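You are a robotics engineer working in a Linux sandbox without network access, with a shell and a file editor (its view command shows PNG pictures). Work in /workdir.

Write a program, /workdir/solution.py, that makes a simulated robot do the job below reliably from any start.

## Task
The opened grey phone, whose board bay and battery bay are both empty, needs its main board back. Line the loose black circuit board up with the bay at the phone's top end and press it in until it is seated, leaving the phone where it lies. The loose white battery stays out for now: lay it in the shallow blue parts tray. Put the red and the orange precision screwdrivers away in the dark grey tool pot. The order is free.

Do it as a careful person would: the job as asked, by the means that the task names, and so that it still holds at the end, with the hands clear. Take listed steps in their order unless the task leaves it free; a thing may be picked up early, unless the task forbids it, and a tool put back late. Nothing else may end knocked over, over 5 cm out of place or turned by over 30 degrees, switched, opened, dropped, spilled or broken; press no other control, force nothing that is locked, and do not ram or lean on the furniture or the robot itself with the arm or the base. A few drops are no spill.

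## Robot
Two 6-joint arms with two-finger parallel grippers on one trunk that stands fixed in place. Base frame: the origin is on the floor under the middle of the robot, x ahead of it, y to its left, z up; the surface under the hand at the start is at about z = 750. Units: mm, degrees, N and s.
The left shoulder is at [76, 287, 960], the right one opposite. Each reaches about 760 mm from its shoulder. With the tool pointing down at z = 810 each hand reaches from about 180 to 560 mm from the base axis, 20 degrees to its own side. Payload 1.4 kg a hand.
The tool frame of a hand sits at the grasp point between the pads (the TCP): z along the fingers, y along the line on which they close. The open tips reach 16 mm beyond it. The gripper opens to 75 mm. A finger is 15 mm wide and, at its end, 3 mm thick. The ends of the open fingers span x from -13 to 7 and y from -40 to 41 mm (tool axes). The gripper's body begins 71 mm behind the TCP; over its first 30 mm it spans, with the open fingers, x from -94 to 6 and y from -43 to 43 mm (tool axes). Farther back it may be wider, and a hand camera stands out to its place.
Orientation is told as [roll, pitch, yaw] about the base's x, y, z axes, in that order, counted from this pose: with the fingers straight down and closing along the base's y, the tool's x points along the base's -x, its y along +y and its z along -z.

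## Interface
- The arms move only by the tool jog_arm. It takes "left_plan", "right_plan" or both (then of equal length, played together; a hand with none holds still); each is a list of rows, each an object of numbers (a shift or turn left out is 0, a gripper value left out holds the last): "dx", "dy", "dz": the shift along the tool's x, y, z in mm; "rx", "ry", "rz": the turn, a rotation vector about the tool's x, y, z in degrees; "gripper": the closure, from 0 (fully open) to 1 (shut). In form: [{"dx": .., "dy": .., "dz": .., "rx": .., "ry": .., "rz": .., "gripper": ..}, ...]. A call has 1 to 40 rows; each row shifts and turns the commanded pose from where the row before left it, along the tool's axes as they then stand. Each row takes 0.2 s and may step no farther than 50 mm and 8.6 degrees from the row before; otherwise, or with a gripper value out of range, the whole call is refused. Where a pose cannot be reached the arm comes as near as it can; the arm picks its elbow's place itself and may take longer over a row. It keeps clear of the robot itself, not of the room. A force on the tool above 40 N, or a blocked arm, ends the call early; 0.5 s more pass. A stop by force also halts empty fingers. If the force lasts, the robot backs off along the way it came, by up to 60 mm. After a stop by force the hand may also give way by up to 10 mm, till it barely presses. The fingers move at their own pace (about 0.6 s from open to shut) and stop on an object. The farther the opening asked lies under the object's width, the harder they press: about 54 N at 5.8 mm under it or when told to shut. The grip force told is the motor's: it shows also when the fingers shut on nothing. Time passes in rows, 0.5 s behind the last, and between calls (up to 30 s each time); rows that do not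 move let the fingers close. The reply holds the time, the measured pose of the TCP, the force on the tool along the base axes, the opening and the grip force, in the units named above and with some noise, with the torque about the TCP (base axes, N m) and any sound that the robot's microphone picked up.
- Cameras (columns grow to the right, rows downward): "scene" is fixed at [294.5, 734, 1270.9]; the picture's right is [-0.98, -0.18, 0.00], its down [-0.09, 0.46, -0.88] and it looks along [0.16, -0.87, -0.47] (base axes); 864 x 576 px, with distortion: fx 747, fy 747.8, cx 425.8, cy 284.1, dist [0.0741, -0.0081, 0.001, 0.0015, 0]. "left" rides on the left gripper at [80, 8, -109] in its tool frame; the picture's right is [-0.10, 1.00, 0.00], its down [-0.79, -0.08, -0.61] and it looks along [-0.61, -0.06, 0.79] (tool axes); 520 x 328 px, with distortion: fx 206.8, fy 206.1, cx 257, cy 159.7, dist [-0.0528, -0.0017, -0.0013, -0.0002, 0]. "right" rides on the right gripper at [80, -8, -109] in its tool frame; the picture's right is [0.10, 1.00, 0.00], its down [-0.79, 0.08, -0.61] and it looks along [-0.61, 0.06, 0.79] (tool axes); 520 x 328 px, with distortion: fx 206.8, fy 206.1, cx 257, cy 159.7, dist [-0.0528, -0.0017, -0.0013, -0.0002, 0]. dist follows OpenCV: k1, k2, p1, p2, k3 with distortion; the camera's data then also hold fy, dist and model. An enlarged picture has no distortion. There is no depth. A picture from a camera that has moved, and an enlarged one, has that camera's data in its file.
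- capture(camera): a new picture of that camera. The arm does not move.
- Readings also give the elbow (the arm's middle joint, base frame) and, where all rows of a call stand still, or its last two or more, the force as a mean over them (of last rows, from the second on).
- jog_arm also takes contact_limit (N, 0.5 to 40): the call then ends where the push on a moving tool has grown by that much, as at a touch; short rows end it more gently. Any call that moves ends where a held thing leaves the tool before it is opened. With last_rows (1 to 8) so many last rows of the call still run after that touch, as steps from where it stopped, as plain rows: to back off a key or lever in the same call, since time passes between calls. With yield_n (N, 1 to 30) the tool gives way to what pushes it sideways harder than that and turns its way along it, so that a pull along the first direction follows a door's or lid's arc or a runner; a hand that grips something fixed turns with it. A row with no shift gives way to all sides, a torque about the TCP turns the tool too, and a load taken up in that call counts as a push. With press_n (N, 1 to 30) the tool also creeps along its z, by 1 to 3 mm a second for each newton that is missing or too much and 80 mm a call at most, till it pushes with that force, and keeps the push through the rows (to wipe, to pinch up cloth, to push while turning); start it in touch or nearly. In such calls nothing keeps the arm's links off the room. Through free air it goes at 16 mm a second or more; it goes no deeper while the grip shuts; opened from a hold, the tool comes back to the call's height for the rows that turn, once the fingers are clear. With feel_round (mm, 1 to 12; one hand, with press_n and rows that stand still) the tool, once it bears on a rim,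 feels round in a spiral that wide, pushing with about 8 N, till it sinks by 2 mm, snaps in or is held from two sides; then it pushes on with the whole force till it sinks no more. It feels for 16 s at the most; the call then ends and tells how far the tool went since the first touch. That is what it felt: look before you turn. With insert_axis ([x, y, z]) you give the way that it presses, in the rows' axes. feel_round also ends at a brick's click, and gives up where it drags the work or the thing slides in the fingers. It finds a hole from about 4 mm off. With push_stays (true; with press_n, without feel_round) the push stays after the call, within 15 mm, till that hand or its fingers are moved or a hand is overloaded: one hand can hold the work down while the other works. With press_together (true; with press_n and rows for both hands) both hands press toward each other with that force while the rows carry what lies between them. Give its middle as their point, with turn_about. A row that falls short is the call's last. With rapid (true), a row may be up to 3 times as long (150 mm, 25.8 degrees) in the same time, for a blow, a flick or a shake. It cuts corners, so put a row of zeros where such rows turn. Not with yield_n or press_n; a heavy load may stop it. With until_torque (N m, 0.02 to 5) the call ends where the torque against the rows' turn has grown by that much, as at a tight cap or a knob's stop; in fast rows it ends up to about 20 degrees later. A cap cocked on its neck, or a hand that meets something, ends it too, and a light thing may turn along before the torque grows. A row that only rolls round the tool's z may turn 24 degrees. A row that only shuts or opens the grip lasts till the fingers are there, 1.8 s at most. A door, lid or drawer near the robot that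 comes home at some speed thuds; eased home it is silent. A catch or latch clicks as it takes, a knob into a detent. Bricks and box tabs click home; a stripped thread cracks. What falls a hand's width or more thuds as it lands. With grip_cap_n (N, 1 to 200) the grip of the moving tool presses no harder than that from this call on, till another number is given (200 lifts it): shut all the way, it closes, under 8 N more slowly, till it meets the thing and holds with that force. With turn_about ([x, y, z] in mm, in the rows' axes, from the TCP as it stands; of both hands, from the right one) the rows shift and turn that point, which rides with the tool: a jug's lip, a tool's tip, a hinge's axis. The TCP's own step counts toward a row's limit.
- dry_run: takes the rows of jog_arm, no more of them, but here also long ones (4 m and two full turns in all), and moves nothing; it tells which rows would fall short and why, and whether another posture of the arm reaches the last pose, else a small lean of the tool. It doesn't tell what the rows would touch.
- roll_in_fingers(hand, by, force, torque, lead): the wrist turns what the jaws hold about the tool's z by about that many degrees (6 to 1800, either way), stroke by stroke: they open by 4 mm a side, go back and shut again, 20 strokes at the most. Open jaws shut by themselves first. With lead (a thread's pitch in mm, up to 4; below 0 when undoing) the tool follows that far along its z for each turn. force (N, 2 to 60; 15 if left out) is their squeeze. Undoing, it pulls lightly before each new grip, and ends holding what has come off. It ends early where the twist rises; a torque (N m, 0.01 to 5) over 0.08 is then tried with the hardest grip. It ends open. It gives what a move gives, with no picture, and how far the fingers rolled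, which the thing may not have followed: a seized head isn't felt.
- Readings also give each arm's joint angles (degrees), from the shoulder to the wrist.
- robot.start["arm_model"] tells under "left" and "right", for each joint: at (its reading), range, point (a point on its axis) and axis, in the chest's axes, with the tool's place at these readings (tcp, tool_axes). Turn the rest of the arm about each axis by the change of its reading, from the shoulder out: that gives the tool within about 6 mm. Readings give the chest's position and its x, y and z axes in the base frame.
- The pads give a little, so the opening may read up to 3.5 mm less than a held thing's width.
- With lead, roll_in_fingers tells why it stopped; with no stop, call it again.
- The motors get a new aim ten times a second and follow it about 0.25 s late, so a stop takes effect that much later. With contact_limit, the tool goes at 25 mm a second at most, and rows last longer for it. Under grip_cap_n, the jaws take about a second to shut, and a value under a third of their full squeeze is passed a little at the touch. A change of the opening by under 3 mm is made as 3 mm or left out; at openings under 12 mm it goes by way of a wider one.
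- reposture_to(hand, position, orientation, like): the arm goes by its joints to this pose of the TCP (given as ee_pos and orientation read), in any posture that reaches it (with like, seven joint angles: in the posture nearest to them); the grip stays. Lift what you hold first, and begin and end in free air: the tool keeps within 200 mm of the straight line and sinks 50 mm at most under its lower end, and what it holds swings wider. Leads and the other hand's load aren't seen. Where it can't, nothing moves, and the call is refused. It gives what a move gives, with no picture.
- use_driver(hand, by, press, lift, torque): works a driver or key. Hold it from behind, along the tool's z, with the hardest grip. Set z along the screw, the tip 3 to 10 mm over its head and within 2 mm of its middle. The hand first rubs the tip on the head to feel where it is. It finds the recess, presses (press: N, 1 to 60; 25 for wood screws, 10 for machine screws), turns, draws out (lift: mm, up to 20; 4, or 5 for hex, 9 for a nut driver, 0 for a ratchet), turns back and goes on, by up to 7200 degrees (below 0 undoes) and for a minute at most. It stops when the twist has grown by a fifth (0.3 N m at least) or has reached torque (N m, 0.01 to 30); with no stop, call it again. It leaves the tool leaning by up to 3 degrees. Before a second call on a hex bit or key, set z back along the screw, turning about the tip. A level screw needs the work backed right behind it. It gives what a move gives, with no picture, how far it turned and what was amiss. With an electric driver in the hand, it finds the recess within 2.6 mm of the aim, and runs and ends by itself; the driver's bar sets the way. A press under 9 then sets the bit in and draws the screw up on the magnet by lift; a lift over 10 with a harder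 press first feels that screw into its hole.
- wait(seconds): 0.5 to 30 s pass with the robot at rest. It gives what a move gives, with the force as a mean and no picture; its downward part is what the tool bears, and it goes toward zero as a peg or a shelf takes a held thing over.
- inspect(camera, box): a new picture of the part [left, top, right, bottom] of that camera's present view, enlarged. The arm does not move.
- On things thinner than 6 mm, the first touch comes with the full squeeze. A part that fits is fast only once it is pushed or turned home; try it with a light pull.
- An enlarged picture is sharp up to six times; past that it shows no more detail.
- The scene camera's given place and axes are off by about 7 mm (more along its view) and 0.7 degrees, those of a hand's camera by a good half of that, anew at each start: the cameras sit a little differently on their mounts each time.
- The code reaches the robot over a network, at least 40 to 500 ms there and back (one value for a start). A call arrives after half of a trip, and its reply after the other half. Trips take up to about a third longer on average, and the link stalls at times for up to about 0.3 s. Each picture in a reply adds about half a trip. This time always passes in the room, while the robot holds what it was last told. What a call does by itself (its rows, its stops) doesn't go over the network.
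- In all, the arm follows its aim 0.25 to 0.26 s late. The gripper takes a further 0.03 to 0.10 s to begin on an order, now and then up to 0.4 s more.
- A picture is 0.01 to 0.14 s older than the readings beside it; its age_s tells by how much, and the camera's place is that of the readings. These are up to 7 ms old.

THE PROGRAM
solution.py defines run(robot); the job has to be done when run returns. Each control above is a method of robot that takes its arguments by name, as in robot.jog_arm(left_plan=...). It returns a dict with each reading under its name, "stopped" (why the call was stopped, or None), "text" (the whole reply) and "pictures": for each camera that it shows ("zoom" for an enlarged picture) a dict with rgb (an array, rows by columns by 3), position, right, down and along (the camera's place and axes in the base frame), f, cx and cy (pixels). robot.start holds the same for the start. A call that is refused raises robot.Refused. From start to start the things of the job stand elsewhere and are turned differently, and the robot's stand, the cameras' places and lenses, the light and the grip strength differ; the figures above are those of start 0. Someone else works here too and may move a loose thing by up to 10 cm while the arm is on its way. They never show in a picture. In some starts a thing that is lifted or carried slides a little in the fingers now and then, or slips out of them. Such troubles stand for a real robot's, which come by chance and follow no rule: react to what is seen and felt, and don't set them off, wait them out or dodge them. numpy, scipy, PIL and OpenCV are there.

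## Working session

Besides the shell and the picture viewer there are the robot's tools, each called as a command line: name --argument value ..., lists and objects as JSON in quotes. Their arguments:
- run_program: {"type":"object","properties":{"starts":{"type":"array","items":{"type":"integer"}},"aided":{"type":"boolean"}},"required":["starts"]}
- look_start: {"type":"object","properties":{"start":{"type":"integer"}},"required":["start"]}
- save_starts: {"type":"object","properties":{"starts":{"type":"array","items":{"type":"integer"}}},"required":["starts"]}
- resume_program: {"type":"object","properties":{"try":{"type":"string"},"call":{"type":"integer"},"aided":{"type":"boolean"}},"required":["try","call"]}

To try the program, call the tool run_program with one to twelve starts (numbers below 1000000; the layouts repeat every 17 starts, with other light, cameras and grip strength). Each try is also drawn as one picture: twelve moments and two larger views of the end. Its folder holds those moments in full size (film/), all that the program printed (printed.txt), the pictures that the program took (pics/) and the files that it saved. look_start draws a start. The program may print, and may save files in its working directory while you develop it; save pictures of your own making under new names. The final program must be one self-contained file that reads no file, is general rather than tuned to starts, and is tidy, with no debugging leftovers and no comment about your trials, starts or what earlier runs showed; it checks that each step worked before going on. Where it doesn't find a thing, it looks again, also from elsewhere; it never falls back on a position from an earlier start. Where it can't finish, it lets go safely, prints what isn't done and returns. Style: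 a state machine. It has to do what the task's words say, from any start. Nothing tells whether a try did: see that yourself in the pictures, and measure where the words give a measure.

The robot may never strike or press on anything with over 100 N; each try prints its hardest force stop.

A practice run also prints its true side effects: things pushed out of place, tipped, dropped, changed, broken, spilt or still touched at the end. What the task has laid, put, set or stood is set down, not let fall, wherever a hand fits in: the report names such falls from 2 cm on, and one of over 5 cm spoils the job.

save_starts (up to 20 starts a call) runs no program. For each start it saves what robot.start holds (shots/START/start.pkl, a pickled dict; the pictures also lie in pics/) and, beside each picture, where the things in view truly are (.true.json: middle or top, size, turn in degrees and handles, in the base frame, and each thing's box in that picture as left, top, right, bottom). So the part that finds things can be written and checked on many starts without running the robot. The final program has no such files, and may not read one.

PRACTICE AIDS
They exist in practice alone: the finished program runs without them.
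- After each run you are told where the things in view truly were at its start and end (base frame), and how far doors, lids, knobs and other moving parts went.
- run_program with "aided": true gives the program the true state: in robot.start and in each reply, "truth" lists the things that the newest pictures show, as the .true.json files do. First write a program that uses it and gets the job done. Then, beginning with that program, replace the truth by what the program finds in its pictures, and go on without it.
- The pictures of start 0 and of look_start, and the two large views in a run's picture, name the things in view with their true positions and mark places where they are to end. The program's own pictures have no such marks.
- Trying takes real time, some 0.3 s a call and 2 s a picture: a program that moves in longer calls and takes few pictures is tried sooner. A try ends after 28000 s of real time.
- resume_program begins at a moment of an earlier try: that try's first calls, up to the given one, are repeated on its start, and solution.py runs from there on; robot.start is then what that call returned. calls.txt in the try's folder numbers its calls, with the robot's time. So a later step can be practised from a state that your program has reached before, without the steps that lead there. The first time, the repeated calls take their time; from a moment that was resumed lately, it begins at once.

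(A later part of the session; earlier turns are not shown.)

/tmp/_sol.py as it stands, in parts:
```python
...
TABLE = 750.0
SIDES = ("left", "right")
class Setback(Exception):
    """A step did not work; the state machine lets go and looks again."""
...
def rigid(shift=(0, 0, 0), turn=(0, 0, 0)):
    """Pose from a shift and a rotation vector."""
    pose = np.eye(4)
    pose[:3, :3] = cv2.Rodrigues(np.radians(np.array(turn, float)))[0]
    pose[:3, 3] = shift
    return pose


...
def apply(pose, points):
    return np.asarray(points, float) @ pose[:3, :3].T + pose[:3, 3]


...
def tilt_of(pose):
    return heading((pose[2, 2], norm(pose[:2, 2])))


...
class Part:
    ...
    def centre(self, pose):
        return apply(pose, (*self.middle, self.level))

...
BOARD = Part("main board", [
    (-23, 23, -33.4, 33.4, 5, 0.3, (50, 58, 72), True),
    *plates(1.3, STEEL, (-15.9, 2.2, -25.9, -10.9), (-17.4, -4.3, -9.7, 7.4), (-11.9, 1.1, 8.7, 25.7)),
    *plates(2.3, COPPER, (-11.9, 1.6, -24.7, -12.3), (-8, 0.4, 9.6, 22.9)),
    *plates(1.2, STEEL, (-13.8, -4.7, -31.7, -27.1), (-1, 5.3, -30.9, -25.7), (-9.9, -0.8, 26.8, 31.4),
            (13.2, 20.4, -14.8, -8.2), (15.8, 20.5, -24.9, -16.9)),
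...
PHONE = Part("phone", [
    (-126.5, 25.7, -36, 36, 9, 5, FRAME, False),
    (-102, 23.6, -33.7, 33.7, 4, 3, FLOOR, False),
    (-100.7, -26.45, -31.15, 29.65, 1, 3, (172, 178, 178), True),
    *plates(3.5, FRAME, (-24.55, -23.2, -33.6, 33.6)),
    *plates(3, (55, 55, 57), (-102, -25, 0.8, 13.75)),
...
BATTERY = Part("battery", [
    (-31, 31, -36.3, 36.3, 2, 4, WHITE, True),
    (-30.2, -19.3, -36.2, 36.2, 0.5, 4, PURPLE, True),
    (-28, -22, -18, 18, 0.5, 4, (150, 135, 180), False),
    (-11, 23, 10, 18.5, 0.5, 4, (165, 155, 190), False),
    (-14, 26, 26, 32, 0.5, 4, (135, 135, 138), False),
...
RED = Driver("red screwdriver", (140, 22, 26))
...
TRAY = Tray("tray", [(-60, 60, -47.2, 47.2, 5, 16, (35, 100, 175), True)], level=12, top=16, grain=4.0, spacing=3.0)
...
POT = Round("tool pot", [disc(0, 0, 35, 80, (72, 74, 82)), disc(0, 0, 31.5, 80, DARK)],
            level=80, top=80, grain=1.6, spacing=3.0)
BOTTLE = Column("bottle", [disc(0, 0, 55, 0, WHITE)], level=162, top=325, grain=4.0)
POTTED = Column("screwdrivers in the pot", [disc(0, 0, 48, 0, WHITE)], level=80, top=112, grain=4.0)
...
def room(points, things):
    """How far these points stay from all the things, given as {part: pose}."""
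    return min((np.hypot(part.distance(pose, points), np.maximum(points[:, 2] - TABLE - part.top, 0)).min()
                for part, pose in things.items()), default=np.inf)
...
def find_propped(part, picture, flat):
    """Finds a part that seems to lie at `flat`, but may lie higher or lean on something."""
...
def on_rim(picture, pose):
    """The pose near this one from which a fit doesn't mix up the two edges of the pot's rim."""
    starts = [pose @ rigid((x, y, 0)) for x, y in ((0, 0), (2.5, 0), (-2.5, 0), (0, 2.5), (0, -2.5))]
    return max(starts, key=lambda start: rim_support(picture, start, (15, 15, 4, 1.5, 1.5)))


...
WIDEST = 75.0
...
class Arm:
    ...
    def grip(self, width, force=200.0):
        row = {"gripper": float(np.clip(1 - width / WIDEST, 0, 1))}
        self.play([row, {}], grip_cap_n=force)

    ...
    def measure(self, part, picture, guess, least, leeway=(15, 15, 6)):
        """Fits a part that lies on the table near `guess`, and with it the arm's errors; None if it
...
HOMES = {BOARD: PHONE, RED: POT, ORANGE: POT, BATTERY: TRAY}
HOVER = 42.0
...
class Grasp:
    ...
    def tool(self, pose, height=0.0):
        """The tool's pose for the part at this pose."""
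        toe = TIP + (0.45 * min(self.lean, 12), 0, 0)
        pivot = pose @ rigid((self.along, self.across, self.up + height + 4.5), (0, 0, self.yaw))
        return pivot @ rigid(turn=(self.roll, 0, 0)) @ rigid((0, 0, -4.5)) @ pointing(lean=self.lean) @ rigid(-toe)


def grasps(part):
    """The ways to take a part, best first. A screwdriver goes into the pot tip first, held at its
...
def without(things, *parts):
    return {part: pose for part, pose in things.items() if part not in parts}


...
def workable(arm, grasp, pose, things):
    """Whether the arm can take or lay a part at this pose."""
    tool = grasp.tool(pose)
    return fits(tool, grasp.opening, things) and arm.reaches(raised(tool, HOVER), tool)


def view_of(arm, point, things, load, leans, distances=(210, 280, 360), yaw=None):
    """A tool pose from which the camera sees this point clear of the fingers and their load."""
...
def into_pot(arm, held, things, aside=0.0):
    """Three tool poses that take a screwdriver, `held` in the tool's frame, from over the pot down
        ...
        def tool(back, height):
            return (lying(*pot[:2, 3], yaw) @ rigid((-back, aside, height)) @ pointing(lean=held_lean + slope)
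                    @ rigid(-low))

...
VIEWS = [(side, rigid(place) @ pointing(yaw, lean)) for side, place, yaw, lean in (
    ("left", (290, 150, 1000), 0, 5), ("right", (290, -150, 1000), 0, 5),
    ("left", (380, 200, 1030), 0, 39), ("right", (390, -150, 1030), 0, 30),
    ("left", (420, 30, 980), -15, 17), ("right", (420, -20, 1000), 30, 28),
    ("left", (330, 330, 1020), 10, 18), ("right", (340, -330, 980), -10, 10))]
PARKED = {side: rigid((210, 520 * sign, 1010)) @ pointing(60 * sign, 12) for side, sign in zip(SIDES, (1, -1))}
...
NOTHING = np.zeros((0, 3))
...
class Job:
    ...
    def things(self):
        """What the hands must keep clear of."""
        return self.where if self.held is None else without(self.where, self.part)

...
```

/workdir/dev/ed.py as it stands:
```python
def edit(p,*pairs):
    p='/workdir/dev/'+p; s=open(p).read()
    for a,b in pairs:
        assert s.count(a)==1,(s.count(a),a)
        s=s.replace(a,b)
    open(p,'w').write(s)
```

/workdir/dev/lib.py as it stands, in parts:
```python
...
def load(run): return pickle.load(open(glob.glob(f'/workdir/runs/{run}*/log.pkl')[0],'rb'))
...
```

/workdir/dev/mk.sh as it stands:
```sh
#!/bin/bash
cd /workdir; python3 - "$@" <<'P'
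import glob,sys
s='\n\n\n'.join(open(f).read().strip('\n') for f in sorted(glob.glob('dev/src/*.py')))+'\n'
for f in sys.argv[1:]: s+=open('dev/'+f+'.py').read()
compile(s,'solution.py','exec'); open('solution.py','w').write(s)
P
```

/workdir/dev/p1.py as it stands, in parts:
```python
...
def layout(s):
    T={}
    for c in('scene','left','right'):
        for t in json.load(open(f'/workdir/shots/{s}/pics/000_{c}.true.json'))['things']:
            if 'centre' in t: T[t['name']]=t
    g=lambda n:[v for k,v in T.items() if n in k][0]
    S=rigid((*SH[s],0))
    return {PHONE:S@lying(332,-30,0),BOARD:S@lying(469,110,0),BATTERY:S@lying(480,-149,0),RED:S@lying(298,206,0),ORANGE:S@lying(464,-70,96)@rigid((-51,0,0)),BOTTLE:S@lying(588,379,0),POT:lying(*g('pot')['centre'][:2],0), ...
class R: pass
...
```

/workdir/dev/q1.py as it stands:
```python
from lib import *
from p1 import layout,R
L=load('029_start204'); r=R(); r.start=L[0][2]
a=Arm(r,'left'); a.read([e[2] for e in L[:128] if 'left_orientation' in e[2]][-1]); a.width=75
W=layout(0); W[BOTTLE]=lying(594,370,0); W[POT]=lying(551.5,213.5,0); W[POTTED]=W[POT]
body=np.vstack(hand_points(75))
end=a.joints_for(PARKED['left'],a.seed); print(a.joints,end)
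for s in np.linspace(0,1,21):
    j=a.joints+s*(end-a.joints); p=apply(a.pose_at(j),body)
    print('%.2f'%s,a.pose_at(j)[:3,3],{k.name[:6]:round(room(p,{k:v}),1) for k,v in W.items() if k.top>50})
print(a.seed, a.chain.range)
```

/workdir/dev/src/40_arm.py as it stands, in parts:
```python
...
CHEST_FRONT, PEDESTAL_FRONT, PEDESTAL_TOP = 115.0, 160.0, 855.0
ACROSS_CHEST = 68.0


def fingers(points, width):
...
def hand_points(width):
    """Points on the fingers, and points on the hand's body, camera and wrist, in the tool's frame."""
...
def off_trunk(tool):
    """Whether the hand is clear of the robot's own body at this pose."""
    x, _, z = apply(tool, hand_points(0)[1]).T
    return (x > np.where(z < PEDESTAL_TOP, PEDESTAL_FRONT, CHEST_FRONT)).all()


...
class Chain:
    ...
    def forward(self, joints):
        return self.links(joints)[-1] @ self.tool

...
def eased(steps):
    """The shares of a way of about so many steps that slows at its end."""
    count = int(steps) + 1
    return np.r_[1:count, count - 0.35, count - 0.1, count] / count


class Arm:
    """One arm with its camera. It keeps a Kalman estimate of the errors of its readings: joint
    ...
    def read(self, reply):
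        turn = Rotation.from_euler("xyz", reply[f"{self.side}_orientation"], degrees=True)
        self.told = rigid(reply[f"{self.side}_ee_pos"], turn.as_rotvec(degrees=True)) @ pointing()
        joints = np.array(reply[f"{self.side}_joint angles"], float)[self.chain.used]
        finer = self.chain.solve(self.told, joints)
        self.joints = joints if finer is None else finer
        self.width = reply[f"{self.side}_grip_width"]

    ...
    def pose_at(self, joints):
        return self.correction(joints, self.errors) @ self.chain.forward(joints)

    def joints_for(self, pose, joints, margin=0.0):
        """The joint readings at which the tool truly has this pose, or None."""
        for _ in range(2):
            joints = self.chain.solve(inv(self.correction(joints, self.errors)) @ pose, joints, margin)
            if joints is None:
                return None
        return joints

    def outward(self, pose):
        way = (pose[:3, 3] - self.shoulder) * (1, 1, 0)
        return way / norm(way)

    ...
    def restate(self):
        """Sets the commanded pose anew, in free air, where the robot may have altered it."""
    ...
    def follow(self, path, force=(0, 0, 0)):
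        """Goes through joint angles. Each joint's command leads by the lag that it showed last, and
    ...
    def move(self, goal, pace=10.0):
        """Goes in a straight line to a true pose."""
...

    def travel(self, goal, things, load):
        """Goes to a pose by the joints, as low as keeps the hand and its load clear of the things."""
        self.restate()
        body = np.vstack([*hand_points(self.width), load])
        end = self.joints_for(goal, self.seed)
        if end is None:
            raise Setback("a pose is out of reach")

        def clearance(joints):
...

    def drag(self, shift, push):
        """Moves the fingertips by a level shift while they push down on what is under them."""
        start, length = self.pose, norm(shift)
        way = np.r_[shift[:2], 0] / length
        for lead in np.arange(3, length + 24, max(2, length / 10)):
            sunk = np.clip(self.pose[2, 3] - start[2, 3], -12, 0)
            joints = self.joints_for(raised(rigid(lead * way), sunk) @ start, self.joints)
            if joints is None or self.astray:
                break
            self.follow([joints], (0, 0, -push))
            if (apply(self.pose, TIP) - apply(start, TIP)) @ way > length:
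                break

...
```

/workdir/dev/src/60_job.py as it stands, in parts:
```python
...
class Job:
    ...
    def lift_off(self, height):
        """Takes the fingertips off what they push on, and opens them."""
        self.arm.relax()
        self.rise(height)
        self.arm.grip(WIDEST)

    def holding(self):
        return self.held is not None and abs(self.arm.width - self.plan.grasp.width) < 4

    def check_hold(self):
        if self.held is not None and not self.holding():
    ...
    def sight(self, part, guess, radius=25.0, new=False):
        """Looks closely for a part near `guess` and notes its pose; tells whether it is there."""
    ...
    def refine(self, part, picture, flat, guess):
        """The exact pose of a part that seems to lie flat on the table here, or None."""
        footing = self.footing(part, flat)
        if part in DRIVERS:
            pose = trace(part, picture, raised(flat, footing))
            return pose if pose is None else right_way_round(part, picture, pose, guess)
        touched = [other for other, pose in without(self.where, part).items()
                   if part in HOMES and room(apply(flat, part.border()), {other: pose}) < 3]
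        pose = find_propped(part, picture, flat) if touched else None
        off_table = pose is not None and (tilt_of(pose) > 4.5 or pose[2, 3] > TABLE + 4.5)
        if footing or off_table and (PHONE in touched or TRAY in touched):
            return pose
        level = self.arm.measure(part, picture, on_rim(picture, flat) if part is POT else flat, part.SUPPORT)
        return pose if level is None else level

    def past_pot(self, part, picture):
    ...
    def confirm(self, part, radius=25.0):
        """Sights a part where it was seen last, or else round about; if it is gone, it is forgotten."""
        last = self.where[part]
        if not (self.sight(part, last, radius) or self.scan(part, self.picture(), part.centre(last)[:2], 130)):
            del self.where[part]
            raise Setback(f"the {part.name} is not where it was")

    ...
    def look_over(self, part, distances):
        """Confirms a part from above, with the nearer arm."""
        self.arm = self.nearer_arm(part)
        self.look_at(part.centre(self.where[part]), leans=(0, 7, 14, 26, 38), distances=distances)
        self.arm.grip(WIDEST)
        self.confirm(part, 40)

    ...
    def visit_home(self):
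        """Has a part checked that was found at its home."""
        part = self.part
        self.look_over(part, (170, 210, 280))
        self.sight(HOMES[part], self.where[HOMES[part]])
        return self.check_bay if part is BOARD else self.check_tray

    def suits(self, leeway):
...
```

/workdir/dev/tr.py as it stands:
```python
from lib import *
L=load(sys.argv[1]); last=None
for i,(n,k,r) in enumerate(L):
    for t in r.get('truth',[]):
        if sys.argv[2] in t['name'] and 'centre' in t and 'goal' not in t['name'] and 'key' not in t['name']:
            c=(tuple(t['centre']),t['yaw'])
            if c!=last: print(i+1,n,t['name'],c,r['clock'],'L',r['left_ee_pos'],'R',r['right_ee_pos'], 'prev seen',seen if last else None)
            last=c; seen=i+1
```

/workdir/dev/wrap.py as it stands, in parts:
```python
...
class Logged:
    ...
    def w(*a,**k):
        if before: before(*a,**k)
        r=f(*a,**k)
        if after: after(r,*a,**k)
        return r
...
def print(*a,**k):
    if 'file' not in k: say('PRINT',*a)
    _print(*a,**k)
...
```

```bash
cd /workdir/dev; cat > /tmp/e.py <<'E'
import sys; sys.path.insert(0,'/workdir/dev')
from ed import edit
s=open('/workdir/dev/src/40_arm.py').read()
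old=s[s.index("    def travel(self, goal, things, load):"):s.index("    def drag(self, shift, push):")]
new='''    def joint_path(self, stops):
        """Joint angles, a row apart, through those of these stops that exist."""
        stops, path = [joints for joints in stops if joints is not None], []
        for before, after in zip(stops, stops[1:]):
            span = norm(self.chain.forward(before)[:3, 3] - self.chain.forward(after)[:3, 3])
            steps = max(span / 28, np.abs(after - before).max() / 6)
            path += [before + share * (after - before) for share in eased(steps) if steps > 0.02]
        return path

    def lifted(self, joints, height):
        """The joint angles with the tool at least this high, and drawn in a little."""
        pose = self.pose_at(joints)
        rise = max(height - pose[2, 3], 0)
        return self.joints_for(rigid(rise * ((0, 0, 1) - 0.35 * self.outward(pose))) @ pose, joints)

    def route(self, end, things, body):
        """The path to these joint angles: as low as keeps the points `body` of the hand clear of the
        things, or else by way of the folded arm, which swings freely."""
        def clearances(joints):
            points = apply(self.pose_at(joints), body)
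            return np.array([points[:, 2].min() - TABLE, *(room(points, {part: things[part]}) for part in things)])

        def lack(stops):
            return max([0, *((needed - clearances(joints)).max() for joints in self.joint_path(stops))])

        def best(ways):
            tried = []
            for stops in ways:
                tried.append((lack(stops), stops))
                if tried[-1][0] == 0:
                    break
            return min(tried, key=lambda way: way[0])

        def ways_out(joints):
            for swing, rise in itertools.product((0, 15, -15, 30), (0, 25, 60)):
                folded = np.r_[min(joints[0] + swing, 45), FOLDED, joints[5]]
                yield [joints, self.lifted(joints, self.pose_at(joints)[2, 3] + rise), folded]

        ends = (self.joints, end)
        needed = np.minimum(np.minimum(*map(clearances, ends)) - 3, 18)
        lowest = min(self.pose_at(joints)[2, 3] for joints in ends)
        short, stops = best([ends[0], *(self.lifted(joints, lowest + rise) for joints in ends), end]
                            for rise in (0, 25, 55, 100, 160))
        if short:
            away, back = (best(ways_out(joints))[1] for joints in ends)
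            short, stops = best([away + back[::-1], stops])
        if short > 10:
            raise Setback("there is no clear way")
        return self.joint_path(stops) + [end]

    def travel(self, goal, things, load):
        """Goes to a pose by the joints, with the hand and its load clear of the things."""
        self.restate()
        end = self.joints_for(goal, self.seed)
        if end is None:
            raise Setback("a pose is out of reach")
        self.follow(self.route(end, things, np.vstack([*hand_points(self.width), load])))
        if self.astray:
            self.restate()
            self.move(goal)

'''
edit('src/40_arm.py',(old,new),("ACROSS_CHEST = 68.0\n","ACROSS_CHEST = 68.0\nFOLDED = (5, 90, 85, 90)\n"))
E
python3 /tmp/e.py
cat > q2.py <<'E'
from lib import *
from p1 import layout,R
import random
lays=[int(a) for a in sys.argv[1:]]
rng=np.random.default_rng(0)
for s in lays:
    r=R(); r.start=pickle.load(open(f'/workdir/shots/{s}/start.pkl','rb'))
    W=layout(s); W[BOTTLE]=rigid((*rng.normal(0,8,2),0))@W[BOTTLE]; W[POTTED]=W[POT]; t0=time.time(); n=0; bad=0; fold=0; worst=0
    for side in SIDES:
        a=Arm(r,side); a.width=75
        poses=[v for sd,v in VIEWS if sd==side]+[PARKED[side]]
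        for part in (POT,RED,BOARD,BATTERY,TRAY,PHONE):
            for leans in ((0,7,14),(15,25,35,45),(35,45)):
                try: poses.append(view_of(a,part.centre(W[part]),W,NOTHING,leans))
                except Setback: pass
        for part in HOMES:
            for g in grasps(part)[:30:6]:
                if workable(a,g,W[part],without(W,part)): poses.append(g.tool(W[part],HOVER))
        held=inv(grasps(RED)[0].tool(np.eye(4))); w=into_pot(a,held,W)
        if w: poses.append(w[0])
        J=[a.joints_for(p,a.seed) for p in poses]; J=[j for j in J if j is not None]; park=a.joints_for(PARKED[side],a.seed)
        pairs=[(j,park) for j in J]+[(J[rng.integers(len(J))],J[rng.integers(len(J))]) for _ in range(15)]
        body=np.vstack(hand_points(75))
        for j0,j1 in pairs:
            a.joints=j0; a.told=a.chain.forward(j0); n+=1
            try:
                path=a.route(j1,W,body)
                c=min(room(apply(a.pose_at(j),body),{BOTTLE:W[BOTTLE]}) for j in path); e=min(room(apply(a.pose_at(j),body),{BOTTLE:W[BOTTLE]}) for j in (j0,j1))
                worst=max(worst,min(e-3,18)-c)
                fold+=any(np.allclose(j[1:5],FOLDED) for j in path)
                if not all(off_trunk(a.pose_at(j)) for j in path): print('trunk',side,j0,j1)
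            except Setback: bad+=1; print(side,j0,j1)
    print(s,'n',n,'bad',bad,'fold',fold,'worst %.1f'%worst,'%.0fs'%(time.time()-t0),flush=True)
E
(python3 q2.py 0 1 2 3 4 5 6 7 8 > /tmp/a.txt &  python3 q2.py 9 10 11 12 13 14 15 16 > /tmp/b.txt; wait); cat /tmp/a.txt /tmp/b.txt | cut -c1-150 | tail -50
cat >> q1.py <<'E'
path=a.route(end,W,body)
for j in path[::3]:
    p=apply(a.pose_at(j),body); print(j,a.pose_at(j)[:3,3],{k.name[:6]:int(room(p,{k:v})) for k,v in W.items() if k.top>50})
E
python3 q1.py | tail -14
```

```text
0 n 80 bad 0 fold 3 worst 0.0 5s
1 n 79 bad 0 fold 1 worst 0.0 5s
2 n 74 bad 0 fold 0 worst 0.0 5s
3 n 80 bad 0 fold 2 worst 0.0 5s
4 n 67 bad 0 fold 0 worst 0.0 5s
5 n 81 bad 0 fold 11 worst 0.0 5s
6 n 78 bad 0 fold 1 worst 0.0 5s
7 n 81 bad 0 fold 4 worst 0.0 5s
trunk left [14.77 35.39 78.16 31.45 90.56  0.81] [-55.84  -2.35  99.19  71.2   90.86   4.07]
8 n 84 bad 0 fold 7 worst 0.0 5s
trunk left [ 18.31  14.78 108.15  22.07  90.68   0.97] [-55.83  -2.44  99.27  71.19  90.86   4.07]
9 n 82 bad 0 fold 10 worst 0.0 6s
10 n 70 bad 0 fold 1 worst 0.0 5s
11 n 76 bad 0 fold 1 worst 0.0 5s
12 n 85 bad 0 fold 6 worst 0.0 6s
13 n 78 bad 0 fold 1 worst 0.0 5s
trunk left [14.2  39.14 67.67 48.19 90.42  0.9 ] [-55.82  -2.41  99.26  71.18  90.87   4.1 ]
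trunk left [14.3  26.97 91.28 26.74 90.63  0.89] [-55.82  -2.41  99.26  71.18  90.87   4.1 ]
14 n 79 bad 0 fold 5 worst 0.0 5s
trunk left [ 12.59  15.74 106.9   22.36  90.71   1.02] [-55.85  -2.39  99.23  71.19  90.87   4.06]
15 n 82 bad 0 fold 9 worst 0.0 5s
16 n 80 bad 0 fold 1 worst 0.0 4s
 [ -88.   88.]
 [   2.  178.]
 [-118.  118.]]
[10.99 45.5  50.63 70.54 91.39 -0.59] [523.17 214.63 934.67] {'bottle': 35, 'tool p': 88, 'screwd': 54}
[10.99 32.   63.75 75.36 90.93 -0.59] [456.58 226.19 974.86] {'bottle': 39, 'tool p': 143, 'screwd': 108}
[10.99 18.5  76.88 80.18 90.46 -0.59] [ 382.43  239.22 1004.16] {'bottle': 76, 'tool p': 206, 'screwd': 174}
[10.99  6.57 88.47 84.44 90.05 -0.59] [ 313.15  251.46 1019.78] {'bottle': 130, 'tool p': 267, 'screwd': 235}
[ 5.42  5.   90.   85.   90.   -0.21] [ 307.24  276.7  1021.09] {'bottle': 133, 'tool p': 272, 'screwd': 239}
[-11.29   5.    90.    85.    90.     0.96] [ 303.68  347.88 1021.09] {'bottle': 139, 'tool p': 280, 'screwd': 250}
[-27.99   5.    90.    85.    90.     2.12] [ 280.07  415.14 1021.09] {'bottle': 141, 'tool p': 317, 'screwd': 289}
[-44.7    5.    90.    85.    90.     3.29] [ 238.33  472.94 1021.09] {'bottle': 209, 'tool p': 374, 'screwd': 349}
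[-55.28   5.    90.    85.    90.     4.02] [ 204.02  502.46 1021.09] {'bottle': 270, 'tool p': 414, 'screwd': 390}
[-55.84   0.07  96.15  75.81  90.58   4.06] [ 207.34  514.58 1013.  ] {'bottle': 274, 'tool p': 416, 'screwd': 392}
[-55.84  -2.4   99.22  71.21  90.87   4.06] [ 210.  520. 1010.] {'bottle': 275, 'tool p': 417, 'screwd': 393}
```

```bash
cd /workdir; python3 dev/s.py 029_start209; grep -n "battery" runs/029_start209/dev.txt | cut -c1-220 | head -50
```

```text
029_start209 | B@23: a t lu cb p snap21 cb 
   87 PRINT the main board has snapped into its bay
    | R@87: a a t ln a t pot cp 
   151 PRINT the red screwdriver stands in the pot
    | O@151: a t ln a t pot cp 
   213 PRINT the orange screwdriver stands in the pot
    | T@213: a t tray 
   227 PRINT lay_in_tray: stopped in row 7 (right hand): the held thing left the tool; the commanded pose is now the measur
    RECOVER n n n n 
   242 PRINT recover: the battery is not where it was
    n n n n n n n n n n n n n n n n n n n n n n n 
   297 PRINT locate: the battery is not to be seen
    RECOVER n n n n n n n n n n a n n n n 
   339 PRINT approach: the battery is not where it was
    RECOVER n n n n n n n n n n n a n n n n 
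   383 PRINT approach: the battery is not where it was
    RECOVER n n n n n n n n n n n n n n n n n n n n n n n 
   441 PRINT locate: the battery is not to be seen
    RECOVER FINISH 
   444 PRINT the battery is not in the tray
   
8:  7    wide battery 0.70(403,-112) 0.50(483,-69) 0.47(213,20)
9:  8   sight l battery OK m 0.57 sup 0.85 sh 1.00 X1 [409.9 -112.7 750.0 | 0.0 0.0 -4.2]err [-20.1 -13.7] true [430, -99, 752] y0 t0
23: 19   sight r battery OK m 0.65 sup 0.80 sh 1.00 X2 [427.2 -93.6 750.0 | 0.0 0.0 0.8]err [-2.8  5.4] true [430, -99, 752] y0 t0
125:213 LOCATE battery
126:213 APPROACH battery
129:218   sight r battery OK m 0.71 sup 0.74 sh 1.00 X3 [428.3 -101.0 750.0 | 0.0 0.0 0.6]err [-1.7 -2. ] true [430, -99, 752] y0 t0
130:218 TAKE battery
131:220   sight r battery OK m 0.69 sup 0.69 sh 1.00 X1 [429.0 -102.3 750.0 | 0.0 0.0 0.2]err [-1.  -3.3] true [430, -99, 752] y0 t0
134:226 LAY_IN_TRAY battery
137:227 RECOVER battery
140:238   sight r battery NO m 0.45 sup 0.60 sh 0.69 X0 [ 348.9 -212.9  754. ]
141:239    wide battery 0.62(391,-182) 0.35(481,-95) 0.29(328,-230)
142:240   sight r battery NO m 0.52 sup 0.46 sh 1.00 X0 [ 391.4 -182.9  754. ]
143:241   sight r battery NO m 0.28 None [481.4 -95.4 754. ]
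144:242   sight r battery NO m 0.36 None [ 328.9 -230.4  754. ]
145:242 PRINT recover: the battery is not where it was
146:242 LOCATE battery
148:246    wide battery 0.63(388,-196) 0.48(276,13) 0.47(491,-73)
149:247   sight l battery NO m 0.56 sup 0.57 sh 1.00 X4 [ 388.7 -196.1  754. ]
150:248   sight l battery NO m 0.35 None [276.2  13.9 754. ]
151:249   sight l battery NO m 0.35 None [491.2 -73.6 754. ]
154:253    wide battery 0.77(392,-184) 0.59(264,-439) 0.54(339,-421)
155:254   sight r battery NO m 0.62 sup 0.55 sh 1.00 X2 [ 392.4 -184.3  754. ]
156:255   sight r battery NO m 0.49 sup 0.36 sh 0.95 X6 [ 264.9 -439.3  754. ]
157:256   sight r battery NO m 0.51 sup 0.46 sh 1.00 X6 [ 339.9 -421.8  754. ]
160:260    wide battery 0.45(690,243) 0.45(1055,481) 0.44(827,106)
161:261   sight l battery NO m 0.45 sup 0.15 sh 1.00 X0 [690.4 243.8 754. ]
162:262   sight l battery NO m 0.37 None [827.9 106.3 754. ]
165:266    wide battery 0.45(700,-498) 0.44(615,-373) 0.43(895,-443)
166:267   sight r battery NO m 0.47 sup 0.14 sh 1.00 X0 [ 700.8 -498.1  754. ]
167:268   sight r battery NO m 0.39 None [ 615.8 -373.1  754. ]
168:269   sight r battery NO m 0.46 sup 0.31 sh 1.00 X1 [ 895.8 -443.1  754. ]
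171:273    wide battery 0.66(387,-193) 0.47(697,259) 0.45(700,306)
172:274   sight l battery NO m 0.56 sup 0.58 sh 1.00 X1 [ 387.9 -193.3  754. ]
173:275   sight l battery NO m 0.43 sup 0.11 sh 1.00 X0 [697.9 259.2 754. ]
174:276   sight l battery NO m 0.42 sup 0.14 sh 1.00 X1 [700.4 306.7 754. ]
177:280    wide battery 0.46(532,-77) 0.44(497,-24) 0.43(849,155)
178:281   sight r battery NO m 0.28 None [532.4 -77.4 754. ]
179:282   sight r battery NO m 0.28 None [497.4 -24.9 754. ]
180:283   sight r battery NO m 0.36 None [849.9 155.1 754. ]
183:287    wide battery 0.44(693,290) 0.44(696,370) 0.42(471,40)
184:288   sight l battery NO m 0.37 None [694.  290.9 754. ]
185:289   sight l battery NO m 0.41 sup 0.20 sh 1.00 X0 [696.5 370.9 754. ]
186:290   sight l battery NO m 0.33 None [471.5  40.9 754. ]
189:294    wide battery 0.69(390,-178) 0.59(303,-443) 0.54(293,-513)
190:295   sight r battery NO m 0.61 sup 0.53 sh 1.00 X0 [ 391.  -178.3  754. ]
191:296   sight r battery NO m 0.47 sup 0.47 sh 0.63 X0 [ 303.5 -443.3  754. ]
192:297   sight r battery NO m 0.41 sup 0.21 sh 0.62 X0 [ 293.5 -513.3  754. ]
194:297 PRINT locate: the battery is not to be seen
195:297 RECOVER battery
```

```bash
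cd /workdir/dev; cat sh.py; python3 sh.py 029_start209 3 0.8 238 240 247 254 274 295; grep -n "tray" ../runs/029_start209/dev.txt | cut -c1-200 | head
```

```text
from lib import *
# usage: sh.py run cols scale idx...   (idx = the number printed in dev.txt)
L=load(sys.argv[1]); ims=[];lab=[]
for i in map(int,sys.argv[4:]):
    j=i-1
    while not L[j][2].get('pictures'): j-=1
    pic=picof(L[j]); k=L[j][1]; sc=float(sys.argv[3]); im=draw(pic,[],sc=sc)
    if os.environ.get('G'): im=(255*(im/255.)**float(os.environ['G'])).astype(np.uint8)
    if 'thing' in k and not os.environ.get('RAW'):
        part=PARTS[k['thing']]
        for key,p,col in (('found',part,(0,255,0)),('phone',PHONE,(0,0,255)))+((('guess',part,(255,0,255)),) if k.get('found') is None else ()):
            if k.get(key) is not None: im=draw(pic,pic.project(apply(k[key],p.edges((inv(k[key])@pic.pose)[:3,3]).points)),col,im=im,sc=sc)
    ims.append(im); lab.append(i)
mont(ims,int(sys.argv[2]),'/workdir/view/a.png',1,lab)
10:  8    wide tray 0.64(287,-246) 0.24(487,245) 0.23(467,-18)
11:  9   sight l tray OK m 0.79 sup 0.76 sh 0.76 X0 [291.8 -254.0 750.0 | 0.0 0.0 33.7]err [-32.2  -8. ] true [324, -246, 758] y-142 t0
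136:227 PRINT lay_in_tray: stopped in row 7 (right hand): the held thing left the tool; the commanded pose is now the measured one
322:444 PRINT the battery is not in the tray
```

View /workdir/view/a.png

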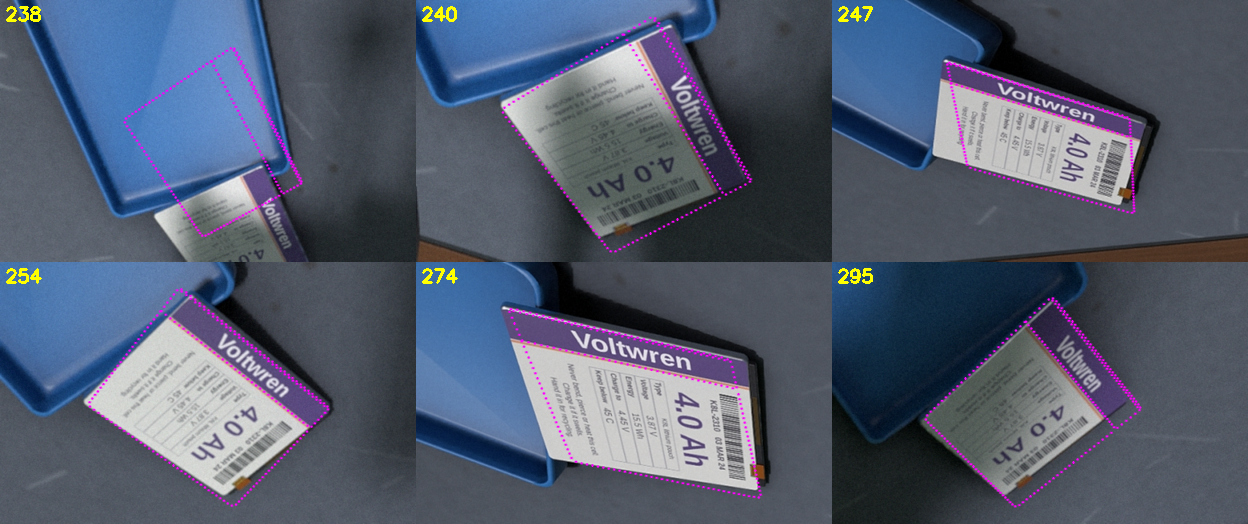

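```bash
cd /workdir/dev; cat > /tmp/e.py <<'E'
import sys; sys.path.insert(0,'/workdir/dev')
from ed import edit
edit('src/60_job.py',
('''        touched = [other for other, pose in without(self.where, part).items()
                   if part in HOMES and room(apply(flat, part.border()), {other: pose}) < 3]
        pose = find_propped(part, picture, flat) if touched else None
        off_table = pose is not None and (tilt_of(pose) > 4.5 or pose[2, 3] > TABLE + 4.5)
        if footing or off_table and (PHONE in touched or TRAY in touched):
            return pose
        level = self.arm.measure(part, picture, on_rim(picture, flat) if part is POT else flat, part.SUPPORT)
        return pose if level is None else level
''','''        if part not in HOMES:
            return self.arm.measure(part, picture, on_rim(picture, flat) if part is POT else flat, part.SUPPORT)
        pose = find_propped(part, picture, flat) if self.neighbours(part, flat, 40) else None
        off_table = pose is not None and (tilt_of(pose) > 4.5 or pose[2, 3] > TABLE + 4.5)
        if footing or off_table and self.neighbours(part, flat, 3) & {PHONE, TRAY}:
            return pose
        level = self.arm.measure(part, picture, flat, part.SUPPORT)
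        return pose if level is None else level

    def neighbours(self, part, pose, within):
        """The other things that are so near to the part at this pose."""
        border = apply(pose, part.border())
        return {other for other, at in without(self.where, part).items() if room(border, {other: at}) < within}
'''),
('''        """Confirms a part from above, with the nearer arm."""
''','''        """Confirms a part from above, with the nearer arm, and first what it may lean on."""
'''),
('''        self.arm.grip(WIDEST)
        self.confirm(part, 40)
''','''        self.arm.grip(WIDEST)
        for base in (PHONE, TRAY):
            if base in self.neighbours(part, self.where[part], 80):
                self.sight(base, self.where[base], 50)
        self.confirm(part, 40)
'''),
('''        part = self.part
        self.look_over(part, (170, 210, 280))
        self.sight(HOMES[part], self.where[HOMES[part]])
        return self.check_bay if part is BOARD else self.check_tray
''','''        self.look_over(self.part, (170, 210, 280))
        return self.check_bay if self.part is BOARD else self.check_tray
'''))
E
python3 /tmp/e.py; ./mk.sh wrap
```

```text
(no output)
```

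run_program --starts '[209,204,208]' --aided true

```text
start 209: the program ran to its end; ended at 386 s after 273 calls; force stops 0; side effects: none; picture: runs/030_start209/film.png
truly, at the start (base frame, mm): red precision screwdriver middle [299.0, 256.0, 754.0], turned -90.0 degrees; grey tool pot middle [480.0, 243.0, 790.0], turned -172.0 degrees; orange precision screwdriver middle [414.0, -21.0, 755.0], turned -8.0 degrees; white phone battery middle [430.0, -99.0, 752.0], turned 0.0 degrees; blue parts tray top [324.0, -246.0, 752.0], turned -146.0 degrees; opened grey phone middle [232.0, 20.0, 753.0], turned -90.0 degrees; black main board middle [419.0, 160.0, 752.0], turned -90.0 degrees; loudspeaker module middle [168.0, 0.0, 754.0], turned -90.0 degrees; blue parts tray middle [324.0, -246.0, 758.0], turned -142.0 degrees; blue bottle cap middle [538.0, 429.0, 1061.0], turned -50.0 degrees; large water bottle middle [538.0, 429.0, 907.0], turned -50.0 degrees; short side strap middle [522.0, -309.0, 757.0]; used tissue wad middle [596.0, -51.0, 753.0]; steel wristwatch middle [732.0, 212.0, 899.0], turned -62.0 degrees; black head mount plate middle [524.0, -345.0, 758.0], turned -86.0 degrees
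truly, at the end (base frame, mm): red precision screwdriver middle [498.0, 237.0, 796.0], turned -45.0 degrees; grey tool pot middle [496.0, 241.0, 790.0], turned -173.0 degrees; orange precision screwdriver middle [497.0, 249.0, 796.0], turned -1.0 degrees; white phone battery middle [325.0, -246.0, 756.0], turned -51.0 degrees; blue parts tray top [325.0, -249.0, 752.0], turned -145.0 degrees; opened grey phone middle [232.0, 20.0, 753.0], turned -90.0 degrees; blue bottle cap middle [538.0, 429.0, 1061.0], turned -50.0 degrees; large water bottle middle [538.0, 429.0, 907.0], turned -50.0 degrees; blue parts tray middle [325.0, -249.0, 758.0], turned -142.0 degrees; black head mount plate middle [524.0, -345.0, 758.0], turned -86.0 degrees; light blue taped cable middle [536.0, -503.0, 713.0]; short side strap middle [522.0, -309.0, 757.0]
truly, parts that move: clear swing hood turns from 0 (shut) to 72 (open) degrees: -0 at the start, -0 to -0 on the way, -0 at the end; watch bracelet end turns from 0 (shut) to 100 (open) degrees: -0 at the start, -0 to -0 on the way, -0 at the end; grey phone power key slides from 0 (shut) to 1 (open) mm: -0 at the start, -0 to -0 on the way, -0 at the end
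the main board has snapped into its bay
the red screwdriver stands in the pot
the orange screwdriver stands in the pot
lay_in_tray: stopped in row 7 (right hand): the held thing left the tool; the commanded pose is now the measured one
the battery lies flat in the tray
all is done

start 204: the program ran to its end; ended at 277 s after 199 calls; force stops 0; side effects: none; picture: runs/030_start204/film.png
truly, at the start (base frame, mm): red precision screwdriver middle [349.0, 206.0, 754.0], turned -90.0 degrees; grey tool pot middle [549.0, 218.0, 790.0], turned 36.0 degrees; orange precision screwdriver middle [464.0, -71.0, 755.0], turned -8.0 degrees; white phone battery middle [480.0, -149.0, 752.0], turned 0.0 degrees; blue parts tray top [320.0, -285.0, 752.0], turned -15.0 degrees; opened grey phone middle [282.0, -30.0, 753.0], turned -90.0 degrees; loudspeaker module middle [218.0, -50.0, 754.0], turned -90.0 degrees; blue parts tray middle [320.0, -285.0, 758.0], turned -11.0 degrees; blue bottle cap middle [588.0, 379.0, 1061.0], turned -50.0 degrees; large water bottle middle [588.0, 379.0, 907.0], turned -50.0 degrees; black main board middle [469.0, 110.0, 752.0], turned -90.0 degrees
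truly, at the end (base frame, mm): red precision screwdriver middle [550.0, 225.0, 796.0], turned 173.0 degrees; grey tool pot middle [550.0, 218.0, 790.0], turned 36.0 degrees; orange precision screwdriver middle [541.0, 221.0, 796.0], turned 68.0 degrees; white phone battery middle [319.0, -290.0, 756.0], turned -102.0 degrees; blue parts tray top [319.0, -288.0, 752.0], turned -15.0 degrees; opened grey phone middle [282.0, -30.0, 753.0], turned -90.0 degrees; blue parts tray middle [319.0, -288.0, 758.0], turned -12.0 degrees; blue bottle cap middle [588.0, 379.0, 1061.0], turned -50.0 degrees; large water bottle middle [588.0, 379.0, 907.0], turned -50.0 degrees; black head mount plate middle [574.0, -395.0, 758.0], turned -86.0 degrees
truly, parts that move: clear swing hood turns from 0 (shut) to 72 (open) degrees: -0 at the start, -0 to -0 on the way, -0 at the end; watch bracelet end turns from 0 (shut) to 100 (open) degrees: -0 at the start, -0 to -0 on the way, -0 at the end
the main board has snapped into its bay
the red screwdriver stands in the pot
the orange screwdriver stands in the pot
the battery lies flat in the tray
all is done

start 208: the program ran to its end; ended at 427 s after 346 calls; force stops 0; side effects: none; picture: runs/030_start208/film.png
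truly, at the start (base frame, mm): red precision screwdriver middle [499.0, 256.0, 754.0], turned -90.0 degrees; grey tool pot middle [734.0, 286.0, 790.0], turned 53.0 degrees; orange precision screwdriver middle [614.0, -20.0, 755.0], turned -8.0 degrees; white phone battery middle [630.0, -99.0, 752.0], turned 0.0 degrees; blue parts tray top [533.0, -227.0, 752.0], turned -140.0 degrees; opened grey phone middle [432.0, 20.0, 753.0], turned -90.0 degrees; loudspeaker module middle [368.0, 0.0, 754.0], turned -90.0 degrees; blue parts tray middle [533.0, -227.0, 758.0], turned -137.0 degrees
truly, at the end (base frame, mm): red precision screwdriver middle [737.0, 289.0, 796.0], turned -92.0 degrees; grey tool pot middle [735.0, 286.0, 790.0], turned 53.0 degrees; orange precision screwdriver middle [732.0, 295.0, 796.0], turned -34.0 degrees; white phone battery middle [537.0, -230.0, 756.0], turned -47.0 degrees; blue parts tray top [535.0, -229.0, 752.0], turned -140.0 degrees; opened grey phone middle [432.0, 20.0, 753.0], turned -90.0 degrees
truly, parts that move: grey phone power key slides from 0 (shut) to 1 (open) mm: -0 at the start, -0 to -0 on the way, -0 at the end; clear swing hood turns from 0 (shut) to 72 (open) degrees: -0 at the start, -0 to -0 on the way, -0 at the end; watch bracelet end turns from 0 (shut) to 100 (open) degrees: -0 at the start, -0 to -0 on the way, -0 at the end
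the main board has snapped into its bay
the red screwdriver stands in the pot
the orange screwdriver stands in the pot
the battery lies flat in the tray
all is done
```

```bash
cd /workdir; python3 dev/s.py 030; python3 dev/tr.py 030_start209 pot | head -20;  grep -n "drag\|plan" runs/030_start208/dev.txt | cut -c1-200 | tail -12
```

```text
030_start204 | B@27: a t lu cb p snap26 cb 
   74 PRINT the main board has snapped into its bay
    | R@74: a t (h-) ln a t pot cp 
   128 PRINT the red screwdriver stands in the pot
    | O@128: a t t pot cp 
   173 PRINT the orange screwdriver stands in the pot
    | T@173: a t tray ct 
   199 PRINT the battery lies flat in the tray
    FINISH 
   200 PRINT all is done
   
030_start208 | B@60: a t lu cb p snap14 cb 
   105 PRINT the main board has snapped into its bay
    | R@105: n n n n n n n n n a t t ln a t pot cp 
   198 PRINT the red screwdriver stands in the pot
    | O@198: a t (h-) ln a a t pot cp 
   262 PRINT the orange screwdriver stands in the pot
    | T@262: a FETCH a FETCH a t tray ct 
   346 PRINT the battery lies flat in the tray
    FINISH 
   347 PRINT all is done
   
030_start209 | B@23: a t lu cb p snap21 cb 
   96 PRINT the main board has snapped into its bay
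    | R@96: a a t ln a t pot cp 
   159 PRINT the red screwdriver stands in the pot
    | O@159: a t ln a t pot cp 
   218 PRINT the orange screwdriver stands in the pot
    | T@218: a t tray 
   232 PRINT lay_in_tray: stopped in row 7 (right hand): the held thing left the tool; the commanded pose is now the measur
    RECOVER a t tray ct 
   273 PRINT the battery lies flat in the tray
    FINISH 
   274 PRINT all is done
   
1 start grey tool pot ((480.0, 243.0, 790.0), -172.0) 0.0 L [302.2, 139.8, 1022.0] R [256.7, -95.7, 1021.6] prev seen None
122 jog_arm grey tool pot ((490.0, 243.0, 790.0), -172.0) 155.9 L [398.8, 189.7, 770.5] R [209.7, -519.9, 1010.1] prev seen 121
125 jog_arm grey tool pot ((493.0, 242.0, 790.0), -172.0) 159.1 L [396.8, 190.4, 770.0] R [209.7, -519.9, 1010.1] prev seen 124
151 jog_arm grey tool pot ((494.0, 242.0, 790.0), -173.0) 199.7 L [498.0, 234.9, 846.2] R [209.7, -519.9, 1010.2] prev seen 150
208 jog_arm grey tool pot ((496.0, 241.0, 790.0), -173.0) 292.1 L [498.8, 243.6, 845.9] R [209.2, -520.1, 1013.1] prev seen 207
70: 60   plan ('left', Grasp(cost=2.6, along=0, yaw=0, lean=26, roll=0, width=64.5, opening=75.0, across=0.0, up=0.0), 'None')
119:134   plan ('left', Grasp(cost=0.2, along=44, yaw=0, lean=0, roll=0, width=7, opening=26.0, across=0.0, up=0.0), '[449.9 187.5 750.0 | 0.0 0.0 63.4]')
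135:167   plan ('left', Grasp(cost=0.0, along=23.0, yaw=180, lean=0, roll=0, width=7, opening=26.0, across=0.0, up=0.0), 'None')
156:198   plan ('right', Grasp(cost=7.4, along=23.0, yaw=0, lean=30, roll=-20, width=7, opening=21.0, across=0.0, up=0.0), '[433.4 108.2 750.0 | 0.0 0.0 102.2]')
169:224   plan ('left', Grasp(cost=0.0, along=23.0, yaw=180, lean=0, roll=0, width=7, opening=26.0, across=0.0, up=0.0), 'None')
173:229   plan ('left', Grasp(cost=0.0, along=23.0, yaw=180, lean=0, roll=0, width=7, opening=26.0, across=0.0, up=0.0), 'None')
194:262   plan None
196:262   drag [-55.2  23.5   0. ] [645.4 -121.3 770.9 | 0.0 -35.0 17.0]
202:290   plan None
204:290   drag [-55.5 -22.7   0. ] [588.7 -84.0 771.2 | 0.0 -28.0 22.2]
210:317   plan ('right', Grasp(cost=0.7, along=0, yaw=90, lean=7, roll=0, width=61.5, opening=75.0, across=0.0, up=0.0), 'None')
```

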